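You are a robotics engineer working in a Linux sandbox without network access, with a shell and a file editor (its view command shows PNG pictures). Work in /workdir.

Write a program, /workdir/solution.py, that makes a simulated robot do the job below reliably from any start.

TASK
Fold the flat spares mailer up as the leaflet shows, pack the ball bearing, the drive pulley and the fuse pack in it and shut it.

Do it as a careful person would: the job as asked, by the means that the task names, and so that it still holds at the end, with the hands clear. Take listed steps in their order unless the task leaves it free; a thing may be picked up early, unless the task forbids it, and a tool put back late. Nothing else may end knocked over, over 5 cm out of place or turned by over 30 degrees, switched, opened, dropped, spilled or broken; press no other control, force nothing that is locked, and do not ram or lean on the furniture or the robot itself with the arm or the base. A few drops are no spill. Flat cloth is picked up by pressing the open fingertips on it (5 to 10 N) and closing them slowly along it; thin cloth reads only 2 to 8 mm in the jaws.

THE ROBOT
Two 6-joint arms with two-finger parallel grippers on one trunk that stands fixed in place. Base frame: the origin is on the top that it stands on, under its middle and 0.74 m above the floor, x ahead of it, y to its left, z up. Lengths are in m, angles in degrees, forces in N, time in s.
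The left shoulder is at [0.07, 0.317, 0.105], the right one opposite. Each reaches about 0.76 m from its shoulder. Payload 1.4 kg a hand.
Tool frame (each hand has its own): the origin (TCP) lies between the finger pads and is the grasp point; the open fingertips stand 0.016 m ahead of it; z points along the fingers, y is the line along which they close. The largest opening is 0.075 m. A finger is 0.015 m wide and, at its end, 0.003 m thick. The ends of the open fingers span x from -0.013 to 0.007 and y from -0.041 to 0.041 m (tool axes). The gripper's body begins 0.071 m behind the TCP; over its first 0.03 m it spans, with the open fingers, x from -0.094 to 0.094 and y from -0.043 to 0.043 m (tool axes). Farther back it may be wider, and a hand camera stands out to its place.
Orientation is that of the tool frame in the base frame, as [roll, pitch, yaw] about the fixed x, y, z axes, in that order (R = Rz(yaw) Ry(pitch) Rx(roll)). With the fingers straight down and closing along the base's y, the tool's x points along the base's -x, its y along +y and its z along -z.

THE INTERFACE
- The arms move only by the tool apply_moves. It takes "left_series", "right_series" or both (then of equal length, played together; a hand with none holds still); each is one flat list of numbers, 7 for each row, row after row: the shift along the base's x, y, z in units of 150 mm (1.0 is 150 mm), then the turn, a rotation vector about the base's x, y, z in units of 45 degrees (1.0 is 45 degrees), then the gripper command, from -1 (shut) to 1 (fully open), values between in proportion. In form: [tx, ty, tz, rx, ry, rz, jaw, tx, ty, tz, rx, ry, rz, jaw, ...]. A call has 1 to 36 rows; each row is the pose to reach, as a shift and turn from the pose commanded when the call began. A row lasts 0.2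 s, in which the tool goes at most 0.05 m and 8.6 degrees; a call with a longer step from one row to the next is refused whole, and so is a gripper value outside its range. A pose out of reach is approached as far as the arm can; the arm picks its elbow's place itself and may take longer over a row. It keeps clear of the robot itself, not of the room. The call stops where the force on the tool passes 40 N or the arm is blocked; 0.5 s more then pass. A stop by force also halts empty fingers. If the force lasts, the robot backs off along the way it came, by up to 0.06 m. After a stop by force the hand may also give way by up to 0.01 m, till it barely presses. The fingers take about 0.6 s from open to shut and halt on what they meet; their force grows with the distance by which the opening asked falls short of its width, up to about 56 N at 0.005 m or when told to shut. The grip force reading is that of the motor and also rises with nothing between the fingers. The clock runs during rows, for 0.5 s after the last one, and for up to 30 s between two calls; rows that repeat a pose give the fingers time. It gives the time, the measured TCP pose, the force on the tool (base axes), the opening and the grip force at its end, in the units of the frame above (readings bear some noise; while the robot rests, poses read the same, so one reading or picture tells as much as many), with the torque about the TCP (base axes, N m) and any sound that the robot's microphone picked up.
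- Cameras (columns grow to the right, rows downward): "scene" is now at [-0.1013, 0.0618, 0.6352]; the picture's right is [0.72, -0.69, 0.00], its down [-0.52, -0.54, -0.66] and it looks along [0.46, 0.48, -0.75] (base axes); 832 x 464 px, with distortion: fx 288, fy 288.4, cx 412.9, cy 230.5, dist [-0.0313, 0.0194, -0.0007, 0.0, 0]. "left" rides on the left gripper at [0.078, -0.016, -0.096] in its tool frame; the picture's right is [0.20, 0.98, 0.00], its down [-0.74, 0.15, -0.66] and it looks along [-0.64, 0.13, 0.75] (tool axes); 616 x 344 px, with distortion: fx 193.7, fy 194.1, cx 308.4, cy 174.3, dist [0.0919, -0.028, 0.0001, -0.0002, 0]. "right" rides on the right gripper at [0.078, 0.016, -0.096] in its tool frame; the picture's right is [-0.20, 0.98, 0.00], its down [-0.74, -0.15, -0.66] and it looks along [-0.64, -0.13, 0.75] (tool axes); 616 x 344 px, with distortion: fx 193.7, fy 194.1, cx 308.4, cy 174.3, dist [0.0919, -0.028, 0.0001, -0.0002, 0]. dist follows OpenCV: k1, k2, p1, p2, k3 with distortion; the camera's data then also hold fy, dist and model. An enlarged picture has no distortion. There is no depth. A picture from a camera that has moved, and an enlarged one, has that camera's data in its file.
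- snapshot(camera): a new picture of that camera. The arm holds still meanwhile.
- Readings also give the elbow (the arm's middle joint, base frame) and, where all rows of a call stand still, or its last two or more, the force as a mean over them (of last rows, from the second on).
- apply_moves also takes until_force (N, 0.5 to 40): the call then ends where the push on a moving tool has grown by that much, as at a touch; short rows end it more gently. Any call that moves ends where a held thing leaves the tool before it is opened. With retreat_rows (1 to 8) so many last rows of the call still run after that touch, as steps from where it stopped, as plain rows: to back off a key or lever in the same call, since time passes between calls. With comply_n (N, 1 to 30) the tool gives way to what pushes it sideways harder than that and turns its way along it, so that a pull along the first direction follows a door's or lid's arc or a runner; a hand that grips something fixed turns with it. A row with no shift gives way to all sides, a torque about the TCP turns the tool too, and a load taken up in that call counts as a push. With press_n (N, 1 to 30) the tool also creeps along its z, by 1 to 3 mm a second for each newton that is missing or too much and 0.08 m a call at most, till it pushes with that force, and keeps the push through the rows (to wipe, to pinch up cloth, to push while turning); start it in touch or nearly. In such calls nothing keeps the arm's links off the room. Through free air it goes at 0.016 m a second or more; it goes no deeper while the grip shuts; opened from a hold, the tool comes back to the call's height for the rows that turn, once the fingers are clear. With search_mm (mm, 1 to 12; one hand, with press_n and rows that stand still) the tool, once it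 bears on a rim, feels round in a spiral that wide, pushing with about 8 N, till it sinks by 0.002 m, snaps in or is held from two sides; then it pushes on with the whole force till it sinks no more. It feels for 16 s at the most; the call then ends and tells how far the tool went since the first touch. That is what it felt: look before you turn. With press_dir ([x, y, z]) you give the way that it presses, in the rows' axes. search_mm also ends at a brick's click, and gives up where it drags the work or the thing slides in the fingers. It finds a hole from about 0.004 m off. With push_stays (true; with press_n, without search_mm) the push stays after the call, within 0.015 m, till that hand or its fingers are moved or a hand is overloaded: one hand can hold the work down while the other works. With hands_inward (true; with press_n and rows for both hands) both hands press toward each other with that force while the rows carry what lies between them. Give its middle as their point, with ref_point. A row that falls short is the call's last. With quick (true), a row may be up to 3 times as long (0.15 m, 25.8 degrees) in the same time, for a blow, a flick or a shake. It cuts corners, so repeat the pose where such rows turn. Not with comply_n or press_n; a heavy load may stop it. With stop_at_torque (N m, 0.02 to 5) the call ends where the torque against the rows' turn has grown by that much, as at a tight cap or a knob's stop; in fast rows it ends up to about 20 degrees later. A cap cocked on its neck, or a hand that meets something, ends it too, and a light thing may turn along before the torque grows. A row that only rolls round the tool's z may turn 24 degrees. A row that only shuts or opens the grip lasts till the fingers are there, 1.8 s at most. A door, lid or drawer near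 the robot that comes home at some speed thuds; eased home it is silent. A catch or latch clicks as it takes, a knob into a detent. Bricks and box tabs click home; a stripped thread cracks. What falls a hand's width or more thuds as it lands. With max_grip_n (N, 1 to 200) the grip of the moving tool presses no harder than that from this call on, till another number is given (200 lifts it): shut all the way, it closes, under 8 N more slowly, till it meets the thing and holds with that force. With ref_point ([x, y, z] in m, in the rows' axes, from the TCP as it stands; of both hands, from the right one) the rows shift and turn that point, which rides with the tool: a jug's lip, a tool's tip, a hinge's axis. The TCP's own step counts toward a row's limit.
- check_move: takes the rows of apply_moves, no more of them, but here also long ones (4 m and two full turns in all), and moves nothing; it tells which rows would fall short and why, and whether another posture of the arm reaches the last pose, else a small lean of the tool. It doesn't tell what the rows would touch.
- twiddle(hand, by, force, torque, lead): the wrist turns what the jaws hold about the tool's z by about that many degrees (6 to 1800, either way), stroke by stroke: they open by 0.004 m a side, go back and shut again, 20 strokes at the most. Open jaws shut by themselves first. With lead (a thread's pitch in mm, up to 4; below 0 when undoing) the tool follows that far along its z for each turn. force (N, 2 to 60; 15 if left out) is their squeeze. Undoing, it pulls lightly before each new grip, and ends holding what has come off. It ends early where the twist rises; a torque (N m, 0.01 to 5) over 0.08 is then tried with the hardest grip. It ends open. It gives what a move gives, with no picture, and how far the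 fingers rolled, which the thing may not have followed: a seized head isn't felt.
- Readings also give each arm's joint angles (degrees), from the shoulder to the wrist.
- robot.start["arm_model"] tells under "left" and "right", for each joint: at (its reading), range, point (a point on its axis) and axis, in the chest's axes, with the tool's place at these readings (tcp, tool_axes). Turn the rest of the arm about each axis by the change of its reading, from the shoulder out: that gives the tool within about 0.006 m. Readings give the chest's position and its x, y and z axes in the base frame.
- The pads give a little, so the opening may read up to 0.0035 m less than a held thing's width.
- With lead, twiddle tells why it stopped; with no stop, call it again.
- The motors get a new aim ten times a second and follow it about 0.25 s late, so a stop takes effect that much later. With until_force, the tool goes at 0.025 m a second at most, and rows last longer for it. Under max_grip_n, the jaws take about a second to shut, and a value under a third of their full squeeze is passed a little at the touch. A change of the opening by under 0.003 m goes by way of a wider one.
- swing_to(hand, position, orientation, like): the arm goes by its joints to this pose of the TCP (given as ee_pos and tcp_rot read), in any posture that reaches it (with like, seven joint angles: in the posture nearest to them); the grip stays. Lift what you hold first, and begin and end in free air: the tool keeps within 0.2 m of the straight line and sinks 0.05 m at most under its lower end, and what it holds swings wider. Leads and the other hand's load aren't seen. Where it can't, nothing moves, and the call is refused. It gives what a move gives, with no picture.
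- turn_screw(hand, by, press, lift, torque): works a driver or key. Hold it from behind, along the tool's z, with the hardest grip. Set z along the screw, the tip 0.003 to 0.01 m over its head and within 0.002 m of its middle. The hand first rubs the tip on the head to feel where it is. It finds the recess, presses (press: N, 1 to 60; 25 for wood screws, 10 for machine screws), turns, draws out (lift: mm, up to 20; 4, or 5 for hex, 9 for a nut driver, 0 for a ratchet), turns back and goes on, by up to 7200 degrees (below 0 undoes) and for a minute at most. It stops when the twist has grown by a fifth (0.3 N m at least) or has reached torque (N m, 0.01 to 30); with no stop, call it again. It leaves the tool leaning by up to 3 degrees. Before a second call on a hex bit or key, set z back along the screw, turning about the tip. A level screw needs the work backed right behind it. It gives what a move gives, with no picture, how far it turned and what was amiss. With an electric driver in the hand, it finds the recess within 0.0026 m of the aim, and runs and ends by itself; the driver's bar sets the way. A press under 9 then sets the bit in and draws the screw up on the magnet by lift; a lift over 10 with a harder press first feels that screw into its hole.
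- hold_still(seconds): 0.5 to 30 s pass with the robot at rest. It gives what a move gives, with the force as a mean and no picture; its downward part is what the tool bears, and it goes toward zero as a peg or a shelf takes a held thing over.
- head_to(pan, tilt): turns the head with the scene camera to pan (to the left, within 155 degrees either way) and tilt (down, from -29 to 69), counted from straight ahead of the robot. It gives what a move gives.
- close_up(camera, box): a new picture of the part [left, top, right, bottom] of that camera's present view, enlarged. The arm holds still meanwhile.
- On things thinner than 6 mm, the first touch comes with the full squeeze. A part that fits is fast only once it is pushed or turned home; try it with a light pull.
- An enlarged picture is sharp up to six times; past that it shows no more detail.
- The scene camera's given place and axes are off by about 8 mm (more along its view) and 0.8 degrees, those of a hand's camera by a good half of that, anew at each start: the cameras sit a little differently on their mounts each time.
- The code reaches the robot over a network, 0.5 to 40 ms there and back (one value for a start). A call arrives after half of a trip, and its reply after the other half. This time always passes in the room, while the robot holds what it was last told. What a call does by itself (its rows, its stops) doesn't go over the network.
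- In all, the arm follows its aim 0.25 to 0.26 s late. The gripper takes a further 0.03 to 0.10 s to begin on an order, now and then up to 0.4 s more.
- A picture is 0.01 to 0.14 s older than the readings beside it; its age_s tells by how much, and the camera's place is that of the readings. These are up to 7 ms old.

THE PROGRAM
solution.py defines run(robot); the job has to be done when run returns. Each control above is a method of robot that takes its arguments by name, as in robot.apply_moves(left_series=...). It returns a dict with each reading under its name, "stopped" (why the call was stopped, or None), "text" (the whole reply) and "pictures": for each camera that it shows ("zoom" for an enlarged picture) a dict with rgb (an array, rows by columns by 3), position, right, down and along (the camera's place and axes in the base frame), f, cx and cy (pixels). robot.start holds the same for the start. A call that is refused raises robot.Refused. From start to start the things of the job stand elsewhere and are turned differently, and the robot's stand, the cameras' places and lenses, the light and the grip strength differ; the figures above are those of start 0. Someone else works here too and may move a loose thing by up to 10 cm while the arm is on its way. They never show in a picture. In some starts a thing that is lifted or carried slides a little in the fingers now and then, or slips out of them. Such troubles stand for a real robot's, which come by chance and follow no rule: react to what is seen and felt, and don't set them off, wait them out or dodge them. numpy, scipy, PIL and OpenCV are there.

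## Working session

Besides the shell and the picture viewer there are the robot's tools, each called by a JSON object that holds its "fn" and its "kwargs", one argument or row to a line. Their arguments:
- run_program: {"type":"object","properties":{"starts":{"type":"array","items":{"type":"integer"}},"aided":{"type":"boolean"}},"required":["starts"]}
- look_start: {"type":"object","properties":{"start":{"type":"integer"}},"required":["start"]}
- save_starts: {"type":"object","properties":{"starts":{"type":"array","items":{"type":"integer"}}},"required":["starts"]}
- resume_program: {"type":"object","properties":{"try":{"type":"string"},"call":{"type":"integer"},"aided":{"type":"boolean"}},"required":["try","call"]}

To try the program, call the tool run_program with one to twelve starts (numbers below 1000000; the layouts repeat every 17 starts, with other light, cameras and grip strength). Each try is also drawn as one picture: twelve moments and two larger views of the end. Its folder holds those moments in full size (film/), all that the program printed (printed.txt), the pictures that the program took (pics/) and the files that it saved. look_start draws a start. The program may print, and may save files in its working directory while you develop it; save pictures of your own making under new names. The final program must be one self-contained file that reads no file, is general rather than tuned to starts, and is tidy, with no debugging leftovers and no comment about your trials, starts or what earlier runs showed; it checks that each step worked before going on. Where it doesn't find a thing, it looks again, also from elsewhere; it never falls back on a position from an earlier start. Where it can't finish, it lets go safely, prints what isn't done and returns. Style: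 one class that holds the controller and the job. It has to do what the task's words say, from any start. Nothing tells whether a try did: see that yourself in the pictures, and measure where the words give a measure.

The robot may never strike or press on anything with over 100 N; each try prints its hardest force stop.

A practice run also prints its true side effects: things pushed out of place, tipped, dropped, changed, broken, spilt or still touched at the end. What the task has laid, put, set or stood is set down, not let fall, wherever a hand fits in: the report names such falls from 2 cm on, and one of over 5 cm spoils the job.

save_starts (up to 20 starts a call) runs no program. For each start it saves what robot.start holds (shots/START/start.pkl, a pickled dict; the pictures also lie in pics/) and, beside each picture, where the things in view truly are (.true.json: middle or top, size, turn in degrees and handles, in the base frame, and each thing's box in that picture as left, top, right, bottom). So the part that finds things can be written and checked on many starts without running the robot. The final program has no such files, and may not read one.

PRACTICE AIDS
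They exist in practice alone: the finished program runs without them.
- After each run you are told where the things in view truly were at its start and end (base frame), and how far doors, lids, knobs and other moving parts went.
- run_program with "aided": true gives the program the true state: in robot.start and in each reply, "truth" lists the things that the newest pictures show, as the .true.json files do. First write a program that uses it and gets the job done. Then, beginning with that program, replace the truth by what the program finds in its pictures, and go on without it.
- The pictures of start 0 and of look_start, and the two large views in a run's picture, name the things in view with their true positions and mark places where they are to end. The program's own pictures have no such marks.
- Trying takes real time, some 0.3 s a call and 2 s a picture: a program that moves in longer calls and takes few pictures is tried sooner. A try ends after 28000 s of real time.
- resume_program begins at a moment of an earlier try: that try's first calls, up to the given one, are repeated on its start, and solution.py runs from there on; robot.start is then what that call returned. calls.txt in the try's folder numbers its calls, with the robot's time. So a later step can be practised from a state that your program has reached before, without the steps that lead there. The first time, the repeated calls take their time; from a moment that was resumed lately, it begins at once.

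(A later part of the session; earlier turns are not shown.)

```bash
cd /workdir; wc -l src/*.py dev/*.py
```

```text
   343 src/a_head.py
   115 src/a_track.py
    93 src/a_view.py
   338 src/b_ctrl.py
   190 src/c_bench.py
   101 src/c_blank.py
   284 src/d_fold.py
   222 src/f_job.py
     4 dev/all.py
     6 dev/ang.py
    35 dev/cal1.py
    16 dev/cal2.py
    42 dev/cal3.py
    13 dev/cal4.py
    18 dev/cam.py
    45 dev/clr.py
    38 dev/dry.py
    14 dev/e1.py
    14 dev/e2.py
    22 dev/e3.py
    16 dev/e4.py
    10 dev/e5.py
    14 dev/e6.py
     6 dev/ed.py
    13 dev/env.py
     8 dev/final.py
    27 dev/fit.py
    14 dev/fr.py
     6 dev/full.py
    95 dev/hook.py
    19 dev/lay.py
   165 dev/lib.py
    34 dev/margin.py
    10 dev/mk.py
    11 dev/o.py
    15 dev/ov.py
    13 dev/sheet.py
     3 dev/t.py
    11 dev/t1.py
    10 dev/tr.py
    17 dev/tv.py
     4 dev/x.py
    16 dev/y.py
  2490 total
```

```bash
cd /workdir; cat src/d_fold.py
```

```text
    # ------------------------------------------------------------ folding

    def panel(self, name, angle=None):
        """Takes a panel's points from the flat blank to the base frame, with its own crease at this angle."""
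        return flat_frame(self.place) @ folding(name, self.angles if angle is None else {**self.angles, name: angle})

    def wait(self, seconds):
        self.call('hold_still', seconds=seconds)

    def hold_down(self, hand, x, y, force=22, hold=(10, 22), z=CARD, point=(0, 0, 0)):
        """Presses the mailer onto the bench at a point on the hand's own side."""
        spot = self.at(SIDE[hand] * x, y, z)
        self.go(hand, *self.lift(hand, 70),
                dict(to=vec(*spot[:2], 70), axes=self.hold(hand, *hold), jaw=0, point=point, swing=True),
                dict(to=spot + (0, 0, 12)), dict(to=spot, speed=25), dict(force=(0, 0, -force)))

    def hold_wall(self, hand, y=-15, force=10):
        """Holds the mailer down by a finger laid across the top of a side, clear of the other hand's work."""
        self.hold_down(hand, 92, y, force, hold=(0, 70), z=50, point=(0, -6 * SIDE[hand], -14))

    def pry_side(self, hand):
        """Lifts a side by the friction on its cut edge till it keeps a gap to the bench."""
        side, name = SIDE[hand], hand + ' side'
        self.hold_down(OTHER[hand], 78, 0, 21)
        self.go(hand, to=self.at(side * 147, 0, 14), axes=self.hold(hand, 0, 5), point=(0, -39 * side, 0),
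                jaw=OPEN, swing=True)
        self.settle(hand)
        self.go(hand, dict(to=self.at(side * 144, 0, -0.5), speed=20), dict(rows=2))
        self.move(**{hand: dict(to=self.at(side * 141, 0, 0), force=self.toward(-14 * side, 0, -2)),
                     OTHER[hand]: dict(force=self.toward(9 * side, 0, -21))})
        self.say('in', h=HANDS)  # DEV
        for lift in (-0.5, 1, 2):
            if side * self.in_box(self.tip(hand))[0] > 142.7:
                self.go(hand, force=self.toward(-14 * side, 0, lift), rows=2)
                self.say('unstick', h=hand)  # DEV
        path = []
        for angle in range(0, 29, 4):
            pose = self.panel(name, angle)
            path.append(dict(to=apply(pose, (side * 141, 0, 0.5)), axes=self.hold(hand, 0, 5 - angle / 4),
                             force=pose[:3, :3] @ (-14 * side, 0, min(5, 0.4 * angle)), speed=20))
        self.go(hand, *path)
        self.say('pried', h=hand)  # DEV
        self.wait(6)
        self.say('held', h=hand)  # DEV
        self.move(**{hand: [dict(force=(0, 0, 0)), dict(to=self.at(side * 152, 0, 22))],
                     OTHER[hand]: dict(force=self.toward(2 * side, 0, -21))})
        self.go(OTHER[hand], *self.lift(OTHER[hand], 25))

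    def raise_side(self, hand):
        side, name = SIDE[hand], hand + ' side'
        self.hold_down(OTHER[hand], 35, 0, 22)
        self.say('rests')  # DEV
        self.go(hand, to=self.at(side * 152, 0, 12), axes=self.hold(hand, 0, 58), jaw=0, point=(0, 0, 0), swing=True)
        self.settle(hand)
        self.go(hand, dict(to=self.at(side * 146, 0, 1), speed=20), dict(to=self.at(side * 125, 0, 1), speed=20))
        self.say('under', h=hand)  # DEV
        if side * self.in_box(self.tip(hand))[0] > 135:
            raise Failed(f'the finger did not get under the {name}')

        def push(angle, force):
            pose = self.panel(name, angle)
            return dict(to=apply(pose, (side * (125 + angle / 30), 0, -0.4)), force=pose[:3, 2] * force)

        self.go(hand, *[push(angle, 5 if angle < 60 else 3.5) for angle in range(15, 136, 10)])
        self.WATCH = (name, hand + ' back ear')  # DEV
        self.ease(hand, push(142, 9), push(149, 11))
        for _ in range(10):
            x, _, z = self.in_box(self.tip(hand))
            short = 147 - heading((side * x - 91.5, z - CARD / 2))
            self.note('short', short, self.T and self.tang()[name])  # DEV
            self.go(hand, dict(push(149, np.clip(9.5 + 0.6 * short, 7, 11.5)), rows=3))
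        self.say('over', h=hand)  # DEV
        self.go(hand, push(140, 4), *[push(angle, 0) for angle in range(125, 60, -20)])
        self.angles.update({name: 88.0, hand + ' front ear': -22.0, hand + ' back ear': -22.0})

    def grip_pose(self, name, angle, spot, along, thumb):
        """Leg to a grip on a panel: the tips at `spot`, the fingers along one way, their straight edges another."""
        pose = self.panel(name, angle)
        along = unit(vec(*along))
        across = unit(np.cross(along, thumb))
        return dict(to=apply(pose, spot), axes=pose[:3, :3] @ np.array([np.cross(across, along), across, along]).T)

    def pinch_fold(self, hand, name, x, y, slants, first, most, last):
        """Pinches an ear or a wing at x, y from its outer edge, bends it too far, and lets go where it stays.

        Of the fingers' slants toward the base's middle, it takes the first that leaves the joints room.
        """
        def grip(angle, slant, out=0):
            along = unit(vec(-np.sign(x), -np.sign(y) * slant, 0))
            return self.grip_pose(name, angle, vec(x, y, CARD / 2) - out * along, along, (0, -np.sign(y), 0))

        slant = max(slants, key=lambda slant: min(7, self.room(
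            hand, [grip(first, slant, 38), grip(first, slant), grip(most, slant), grip(last, slant, 38)])))
        outside, astride = (dict(grip(first, slant), to=grip(min(first, self.angles[name] + 25), slant, out)['to'])
                            for out in (38, 0))
        self.go(hand, **outside, jaw=66, point=(0, 0, 0), swing=True)
        self.go(hand, astride, dict(grip(first, slant), jaw=0, rows=7), dict(rows=2))
        self.say('pinched', slant, h=hand)  # DEV
        if self.opening(hand) < 1:
            raise Failed(f'the fingers missed the {name}')
        self.go(hand, *[grip(angle, slant) for angle in np.linspace(first, most, 13)[1:]])
        self.wait(9)
        self.say('over', h=hand)  # DEV
        self.angles[name] = min(last, 0.59 * most)
        self.go(hand, *[grip(angle, slant) for angle in np.linspace(most, last, 7)[1:]],
                dict(jaw=26, rows=3), grip(last, slant, 38))

    def side_grip(self, hand, angle, y, depth):
        """Leg that sets the fingers astride the hand's own side, this far below its top."""
        side = SIDE[hand]
        return self.grip_pose(hand + ' side', angle, (side * (139.7 - depth), y, CARD / 2), (-side, 0, 0), (0, -1, 0))

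    def fold_ear(self, hand, end):
        """Folds an ear in while the other hand holds its own side, leant out of the way."""
        name, other, way = f'{hand} {end} ear', OTHER[hand], 1 if end == 'back' else -1

        def holder(angle, depth=18):
            return self.side_grip(other, angle, -30 * way, depth)

        self.go(other, dict(holder(85, -20), jaw=50, point=(0, 0, 0), swing=True), holder(85), dict(jaw=0, rows=4),
                holder(66))
        self.angles[hand + ' side'] = 83.0
        self.pinch_fold(hand, name, SIDE[hand] * 123, 100 * way, (0, 0.05, 0.1, 0.15, 0.2),
                        max(4, self.angles[name] + 20), 157, 93 + way)
        self.rest(hand)
        self.go(other, holder(91), dict(jaw=25, rows=3), holder(91, -20))

    def straighten_side(self, hand):
        angle = self.angles[hand + ' side']
        self.go(hand, dict(self.side_grip(hand, angle, 0, -20), jaw=50, point=(0, 0, 0), swing=True),
                self.side_grip(hand, angle, 0, 18), dict(jaw=0, rows=4), self.side_grip(hand, 94, 0, 18), dict(rows=15),
                dict(jaw=25, rows=3), self.side_grip(hand, 92, 0, -20))

    def front_pose(self, wall, roll):
        """Takes the inner wall's points to the base frame, for the front wall's angle and the roll over it."""
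        return flat_frame(self.place) @ folding('inner', dict(front=wall, top=roll / 2, inner=roll / 2))

    def slip_under(self, hand, x, y, turn, lean, toward):
        """Lays a finger under a flat panel at x, y while the other hand lifts that end of the mailer."""
        side, other = SIDE[hand], OTHER[hand]

        def grip(depth):
            return self.side_grip(other, 90, 10 * np.sign(y), depth)

        raised = dict(to=grip(24)['to'] + (0, 0, 34), axes=rot(*self.toward(7 * np.sign(y), 0, 0)) @ grip(24)['axes'])
        self.move(**{other: dict(**grip(-25), jaw=50, point=(0, 0, 0), swing=True),
                     hand: dict(to=self.at(side * (x + 44), y, 40), axes=self.hold(hand, turn, lean - 8 * (y < 0), toward),
                                jaw=OPEN, point=(0, -39 * side * np.sign(y), 0), swing=True)})
        self.move(**{other: [grip(24), dict(jaw=0, rows=5), raised], hand: dict(to=self.at(side * (x + 44), y, 15))})
        self.say('lifted', h=HANDS)  # DEV
        self.go(hand, dict(to=self.at(side * x, y, 15), axes=self.hold(hand, turn, lean, toward), speed=40),
                dict(to=self.at(side * x, y, 7), speed=20))
        self.go(other, {**grip(24), 'speed': 30}, dict(jaw=25, rows=3), grip(-25))
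        self.say('down', h=HANDS)  # DEV

    def raise_front(self, hand, most=100):
        """Raises the front wall on one finger, then pinches the inner wall and breaks its crease."""
        side = SIDE[hand]
        self.hold_down(OTHER[hand], 40, 18, 20, hold=(90, 35, 90, -12))

        def push(wall):
            pose = self.front_pose(wall, 12)
            return dict(to=apply(pose, (side * 64, -144, min(-1, wall / 4 - 15))), force=3 * pose[:3, 2],
                        axes=self.hold(hand, 165 - wall * 5 / 6, 52 - wall / 6))

        def grip(wall, roll, force=0, depth=26):
            self.angles.update(front=wall, top=min(12, roll / 2))
            leg = self.grip_pose('inner', roll - self.angles['top'], (side * 60, depth - 168.4, CARD / 2),
                                 (-0.7 * side, 1, 0), (side, 0, 0))
            return dict(leg, force=-force * self.panel('front')[:3, 2])

        self.go(hand, *[push(wall) for wall in range(20, 81, 10)],
                dict(grip(85, 0), point=(0, 0, 0), jaw=10), dict(jaw=0, rows=4))
        self.say('pinched', h=hand)  # DEV
        self.go(hand, *[grip(85 - roll / 2, roll, min(5, roll / 10)) for roll in np.linspace(0, most, 6)[1:]])
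        self.wait(5)
        self.say('over', h=hand)  # DEV
        self.go(hand, grip(40, 75, 2), grip(45, 52), dict(jaw=25, rows=3), grip(45, 52, depth=-15))
        self.angles.update(front=43, top=1, inner=53)
        self.say('free', h=hand)  # DEV

    def roll_front(self, hand):
        """Sweeps the inner wall over the ears with the far finger and squeezes its tabs home."""
        def fingers(near, far, z, push=0, press=0):
            return dict(to=self.at(SIDE[hand] * 50, (near + far) / 2, z), jaw=far - near, speed=40,
                        axes=self.hold(hand, 90, 30), force=self.toward(0, push, -press))

        self.hold_down(OTHER[hand], 40, 18, 20, hold=(90, 35, 90, -12))
        self.go(hand, *self.lift(hand, 105), dict(fingers(-134, -130, 105), swing=True), fingers(-134, -130, 68))
        self.ease(hand, fingers(-102, -98, 80, 2), fingers(-80, -64, 78, 2, 2), fingers(-82, -39, 70, 2, 5),
                   fingers(-81, -38, 55, -1, 9), fingers(-79, -38, 42, -2, 10), fingers(-75, -38, 28, -2, 8),
                   fingers(-72, -40, 14, 0, 4))
        if self.tip(hand)[2] > 26:
            raise Failed('the inner wall does not go down')
        self.ease(hand, fingers(-71, -49, 12), fingers(-66, -66, 12), dict(rows=5))
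        self.say('squeezed', h=hand)  # DEV
        self.angles.update(front=90, top=85, inner=95)
        self.hold_down(OTHER[hand], 45, -63, 28, hold=(0, 15), z=54)
        for jaw in (12, 0, 14, 0, 13, 0, 16):
            self.ease(hand, dict(jaw=jaw, rows=5))
            if self.clicks > 1:
                break
        self.go(OTHER[hand], *self.lift(OTHER[hand], 80))
        self.go(hand, jaw=30, rows=3)

    def raise_back(self, hand):
        """Raises the back wall and the lid on a finger under the flap, then pinches the flap and folds it."""
        side = SIDE[hand]
        self.hold_down(OTHER[hand], 25, 0, 20, hold=(90, 35, 90, 9))

        def carry(wall):
            self.angles.update(back=wall, lid=6)
            pose = self.panel('flap')
            return dict(to=apply(pose, (side * 55, 270, min(-1, (wall - 84) / 6))), force=1.5 * pose[:3, 2],
                        axes=self.hold(hand, 1.17 * wall - 15, 56 + wall / 9, 75 + 0.17 * wall))

        def grip(wall, flap, out=0):
            self.angles.update(back=wall, lid=3, flap=flap)
            return self.grip_pose('flap', flap, (side * (55 + out), 270, CARD / 2), (-3.5 * side, -1, 0), (0, -1, 0))

        self.ease(hand, *[carry(wall) for wall in np.linspace(12, 86, 7)])
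        self.go(hand, dict(grip(88, 0), point=(0, 0, 0), jaw=10, speed=40), dict(jaw=0, rows=4))
        self.say('pinched', h=hand)  # DEV
        self.wait(6)
        self.ease(hand, *[dict(grip(np.interp(flap, (10, 50, 138), (72, 52, 36)), flap), force=(0, 0, 0))
                                   for flap in np.linspace(10, 138, 9)])
        self.wait(8)
        self.go(hand, grip(40, 120), grip(44, 100), grip(46, 82), dict(jaw=25, rows=3), grip(46, 82, 45))

    def fold_wing(self, hand, wing):
        if hand == wing:
            self.pinch_fold(hand, wing + ' wing', SIDE[wing] * 108, 185, (-0.05, -0.1, 0, -0.15, -0.2), 22, 119, 70)
        else:
            over = dict(to=self.at(SIDE[hand] * 90, 60, 150), axes=self.hold(hand, 0, 35, 0), swing=True)
            self.go(hand, over)
            self.pinch_fold(hand, wing + ' wing', SIDE[wing] * 104, 157, (-0.17, -0.1, -0.25, -0.05), 96, 150, 96)
            self.go(hand, over)

    def shut_lid(self, hand):
        """Swings the lid over on the far finger, tucks the flap in with the near one and lowers both."""
        side, other, first = SIDE[hand], OTHER[hand], dict(self.angles)

        def push(wall, lid, force):
            self.angles.update(back=wall, lid=lid)
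            pose = self.panel('lid')
            x, gap, drag, lean = (np.interp(wall + lid, (35, 90, 120, 140), values) for values in (
                (62, 58, 52, 48), (-15, -1, -2, -3), (0, 0, -0.2, -0.3), (58, 62, 50, 35)))
            return dict(to=apply(pose, (side * x, 200, gap)), axes=self.hold(hand, min(90, wall + lid), lean),
                        jaw=OPEN, point=(0, -39 * side, 0), force=force * pose[:3, :3] @ (0, drag, 1))

        def tuck(lid, flap, force, reach=30, spare=0):
            self.angles.update(back=90, lid=lid, flap=flap)
            far = apply(folding('lid', self.angles), (side * 48, 201, -3))
            near = apply(folding('flap', self.angles), (side * 48, 245.2 + reach, 0))
            jaw = min(OPEN, norm(far - near) + spare)
            return dict(to=self.at(*(far + unit(near - far) * jaw / 2)), jaw=jaw, point=(0, 0, 0), speed=30, rows=2,
                        axes=self.hold(hand, 90, 35, 90, heading((far - near)[1:])), force=force * self.panel('lid')[:3, 2])

        self.hold_wall(other, -48, 17)
        self.go(other, force=self.toward(-2.5 * side, 0, -17))
        behind = push(first['back'] + 1, first['lid'], 0)
        self.go(hand, dict(behind, to=behind['to'] + self.toward(55 * side, 0, 5), swing=True), behind)
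        self.ease(hand, *[push(first['back'] + share * (90 - first['back']), first['lid'] + 6 * share, 2.3 * share)
                          for share in (0.25, 0.5, 0.75, 1)],
                  *[push(90, lid, 2.5) for lid in (20, 30, 40, 50) if lid > first['lid'] + 6])
        self.ease(hand, tuck(59, 80, 2.5, spare=20), tuck(60, 82, 2.5), tuck(61, 95, 2.5), tuck(62, 108, 2.5))
        self.go(other, dict(force=(0, 0, 0)), dict(to=self.at(-125 * side, -45, 54)))
        self.ease(hand, tuck(67, 108, 3), tuck(71, 107, 3.5, 27), tuck(75, 104, 4, 22), tuck(78, 100, 4, 17),
                  tuck(80, 92, 4.5, 10, 30), tuck(83, 90, 4.5, 4, 30), tuck(87, 90, 4.5, 0, 30))
        self.wait(8)
        self.say('low', h=hand)  # DEV
        self.go(hand, *self.lift(hand, 125))

    def press_lid(self, hand):
        """Presses the lid level with the front wall, a fingertip on each."""
        self.go(hand, dict(to=self.at(0, -54, 95), axes=self.hold(hand, 90, 20, 90, -3), jaw=21, point=(0, 0, 0), swing=True),
                dict(to=self.at(0, -54, 66)))
        self.settle(hand, within=1.5)
        self.ease(hand, dict(to=self.at(0, -54, 52), speed=15), dict(force=(0, 0, -6)))
        self.wait(8)
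        self.say('pressed', h=hand)  # DEV
        self.go(hand, *self.lift(hand, 110))
```

```bash
cd /workdir; cat src/f_job.py
```

```text
    # ------------------------------------------------------------ the job

    def observe(self, *options):
        """Finds the mailer anew. Each option bounds some creases; the one best borne out gives their angles."""
        options = options or ({},)
        extremes = [{**self.angles, **{name: bounds[end] for name, bounds in ranges.items()}}
                    for ranges in options for end in (0, 1)]
        points = np.vstack([apply(flat_frame(self.place) @ folding(name, angles), EDGES[name][0])
                            for name in PANELS for angles in extremes])
        for slide, margin in ((32, vec(12, 0, 0)), (112, vec(100, 100, 0))):
            view = self.look_at(np.vstack([points - margin, points + margin]))
            fits = [(*fit_mailer(view, self.place, self.angles, ranges, slide), ranges) for ranges in options]
            [self.compare(*fit) for fit in fits]  # DEV
            _, borne, place, angles, ranges = max(fits, key=lambda fit: fit[0])
            if borne > 0.88:
                break
        if borne < 0.7:
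            raise Failed('the mailer is not to be made out')
        self.place = place
        self.angles.update({name: angles[name] for name in ranges})
        return ranges

    def recentre(self):
        """Slides the mailer back to the work spot if it has strayed."""
        goal = self.spot + self.arms_offset()
        if norm((goal - self.place) / (16, 28, 8)) < 1:
            return
        self.say('recentre', goal - self.place)  # DEV
        standing = [hand for hand in HANDS if self.angles[hand + ' side'] > 60]
        if not standing:
            return self.drag_blank()
        hand = max(standing, key=lambda hand: self.room(hand, [self.side_grip(hand, 88, -10, -25)]))
        self.go(hand, dict(self.side_grip(hand, 88, -10, -25), jaw=36, point=(0, 0, 0), swing=True),
                self.side_grip(hand, 88, -10, 20), dict(jaw=0, rows=5))
        self.place = goal
        self.go(hand, dict(self.side_grip(hand, 88, -10, 20), speed=40), dict(rows=2), dict(jaw=25, rows=3),
                self.side_grip(hand, 88, -10, -25))
        self.rest()
        self.observe()

    def attempt(self, step, *arguments):
        """Runs a step and takes the hands away. Tells whether it ran through."""
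        try:
            step(*arguments)
            self.rest()
            return True
        except (Failed, self.robot.Refused) as trouble:
            print(f'A step was cut short: {trouble}')
            self.say('TROUBLE', step.__name__, str(trouble)[:160])  # DEV
            self.let_go()
            return False

    def insist(self, step, least, *options):
        """Repeats a step till the picture shows the creases folded as far as `least` asks."""
        for tries_left in range(3, -1, -1):
            wanting = [name for name, angle in least.items() if self.angles[name] < angle]
            if not wanting:
                return
            if not tries_left:
                raise Failed(f'the {wanting[0]} does not stay folded')
            if tries_left < 3: self.again(wanting)  # DEV
            self.recentre()
            self.attempt(step)
            self.observe(*options)

    def clear_spot(self):
        """Chooses the work spot, and parks the parts that lie on it or on the blank's way there."""
        def merit(spot):
            pose = flat_frame(spot)
            tray = footprint(apply(pose, EDGES['base'][0]))
            cramped = (self.clear[footprint(apply(pose, OUTLINE), apply(pose, ELBOW_ROOM))] < 10).sum()
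            return min(self.inland[tray].min(), 15) - cramped / 40 - abs(spot - WORK_SPOT).sum() / 4

        self.spot = max((WORK_SPOT + (-y / 6, y, y / 9) for y in range(-30, 61, 15)), key=merit)
        first, last = (apply(flat_frame(place), BLANK_MIDDLE) for place in (self.place, self.spot))
        turn = wrap(self.spot[2] - self.place[2])
        poses = [frame(first + min(1, share) * (last - first), rot(z=self.place[2] + max(0, share - 1) * turn))
                 for share in np.linspace(0, 2, 41)]
        from_work = distance_from(footprint(*[apply(pose, OUTLINE - BLANK_MIDDLE) for pose in poses],
                                            apply(flat_frame(self.spot), ELBOW_ROOM)))
        self.say('spot', self.spot);self.drawmap('map.png', from_work == 0)  # DEV
        for name in sorted(self.parts, key=lambda name: norm((self.parts[name] - self.spot)[:2]), reverse=True):
            for _ in range(4):
                if name not in self.parts:
                    self.seek_part(name)
                if (on_map(from_work, self.parts[name]) > 34
                        or self.attempt(lambda: self.park(name, *self.pick_up(name), from_work))):
                    break

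    def lay_out(self):
        self.clear_spot()
        self.say('cleared')  # DEV
        self.drag_blank()
        self.say('dragged')  # DEV
        self.calibrate()
        self.drag_blank()
        if self.T: self.tie()  # DEV

    def fold_sides(self):
        def step():
            if self.angles[hand + ' side'] < (20 if hand in tried else 5):
                self.pry_side(hand)
            tried.add(hand)
            self.raise_side(hand)

        tried = set()
        for hand in HANDS:
            self.attempt(self.pry_side, hand)
        self.observe({hand + ' side': (0, 15) for hand in HANDS})
        for hand in HANDS:
            self.insist(step, {hand + ' side': 80},
                        {hand + ' side': (0, 95), hand + ' front ear': (-50, 5), hand + ' back ear': (-50, 5)})

    def fold_ears(self):
        for hand in HANDS[::-1]:
            for end in ('back', 'front'):
                name = f'{hand} {end} ear'
                self.insist(lambda: self.fold_ear(hand, end), {name: 87}, {**STANDING_SIDES, name: (-50, 110)})

    def fold_front(self):
        def lift():
            self.slip_under('right', 64, -144, 165, 52, 90)
            self.raise_front('right')

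        self.WATCH = ('front', 'top', 'inner', 'right front ear', 'right side')  # DEV
        self.insist(lift, dict(front=28, inner=40), dict(STANDING_SIDES, front=(0, 70), inner=(0, 75)))
        self.clicks = 0
        for hand in ('right', 'left', 'right'):
            if hand == 'left': self.again('latch')  # DEV
            self.recentre()
            for leaning in [hand for hand in HANDS if self.angles[hand + ' side'] < 80]:
                self.say('straighten', leaning)  # DEV
                self.attempt(self.straighten_side, leaning)
                self.observe(STANDING_SIDES)
            self.attempt(self.roll_front, hand)
            self.observe(dict(front=(88, 90), top=(84, 86), inner=(94, 96)),
                         dict(STANDING_SIDES, front=(30, 60), top=(0, 35), inner=(40, 80)))
            if self.angles['front'] < 82:
                self.clicks = 0
            elif self.clicks > 1:
                break
        if self.angles['front'] < 82:
            raise Failed("the front wall's tabs do not take")
        self.angles.update(front=89.5, top=84, inner=95.5,
                           **{f'{hand} {name}': 89.5 for hand in HANDS for name in ('side', 'front ear')})

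    def fold_back(self):
        def step():
            self.slip_under('right', 55, 270, -15, 56, 75)
            self.raise_back('right')

        self.WATCH = ('back', 'lid', 'flap')  # DEV
        self.insist(step, dict(back=25, flap=60), dict(back=(0, 60), flap=(0, 90)))

    def fold_wings(self):
        for wing in HANDS:
            name = wing + ' wing'
            self.insist(lambda: self.fold_wing(wing, wing), {name: 58}, {'back': (20, 55), name: (0, 85)})
        for wing in HANDS:
            name = wing + ' wing'
            self.insist(lambda: self.fold_wing(OTHER[wing], wing), {name: 80}, {'back': (20, 55), name: (50, 100)})

    def packed(self, name):
        """Whether the head sees a part in the tray, clear of where the wings and the flap go."""
        view = self.look_at(apply(flat_frame(self.place), circle(120, 20)))
        if not self.see_part(name, view, self.place, CARD, within=7):
            return False
        x, y, _ = self.in_box(self.parts[name] * (1, 1, 0))
        return abs(x) < 60 and -31 < y < 44

    def pack(self):
        for name in PARTS:
            for tries_left in range(5, -1, -1):
                if not tries_left:
                    raise Failed(f'the {name} would not go into the mailer')
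                if name not in self.parts:
                    self.seek_part(name)
                self.recentre()
                self.attempt(self.put_in, name)
                self.observe()
                if self.packed(name):
                    break

    def shut(self):
        def lid_is_down():
            down = dict(back=(80, 91), lid=(70, 96), flap=(84, 96))
            return down is self.observe(down, dict(back=(35, 75), lid=(40, 85), flap=(80, 85)),
                                        dict(back=(28, 60), lid=(0, 35), flap=(80, 85)))

        self.WATCH = ('back', 'lid', 'flap', 'left side', 'right side')  # DEV
        tucked = False
        for tries in range(4):
            if tries: self.again('shut')  # DEV
            if not tucked:
                self.recentre()
                self.attempt(self.shut_lid, 'right')
                if not lid_is_down():
                    continue
            pressed = self.attempt(self.press_lid, 'right')
            tucked = lid_is_down()
            if pressed and tucked and self.angles['back'] + self.angles['lid'] > 168:
                return
        raise Failed('the lid does not stay shut')

    def work(self):
        """Does the stages in their order. If one can't be done, lets go and tells what is left."""
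        stages = {'finding the things': self.survey, 'laying out the blank': self.lay_out,
                  'the sides': self.fold_sides, 'the ears': self.fold_ears, 'the front wall': self.fold_front,
                  'the back wall and the flap': self.fold_back, 'the wings': self.fold_wings,
                  'packing the parts': self.pack, 'shutting the lid': self.shut}
        for done, stage in enumerate(stages.values()):
            if done < self.FROM: continue  # DEV
            try:
                stage()
                self.say('OK', done, stage.__name__)  # DEV
            except (Failed, self.robot.Refused) as trouble:
                self.say('FAILED', str(trouble)[:150])  # DEV
                self.let_go()
                print(f'Stopped: {trouble}. Not done: {", ".join(list(stages)[done:])}.')
                return
        print('The mailer is folded, packed and shut.')
```

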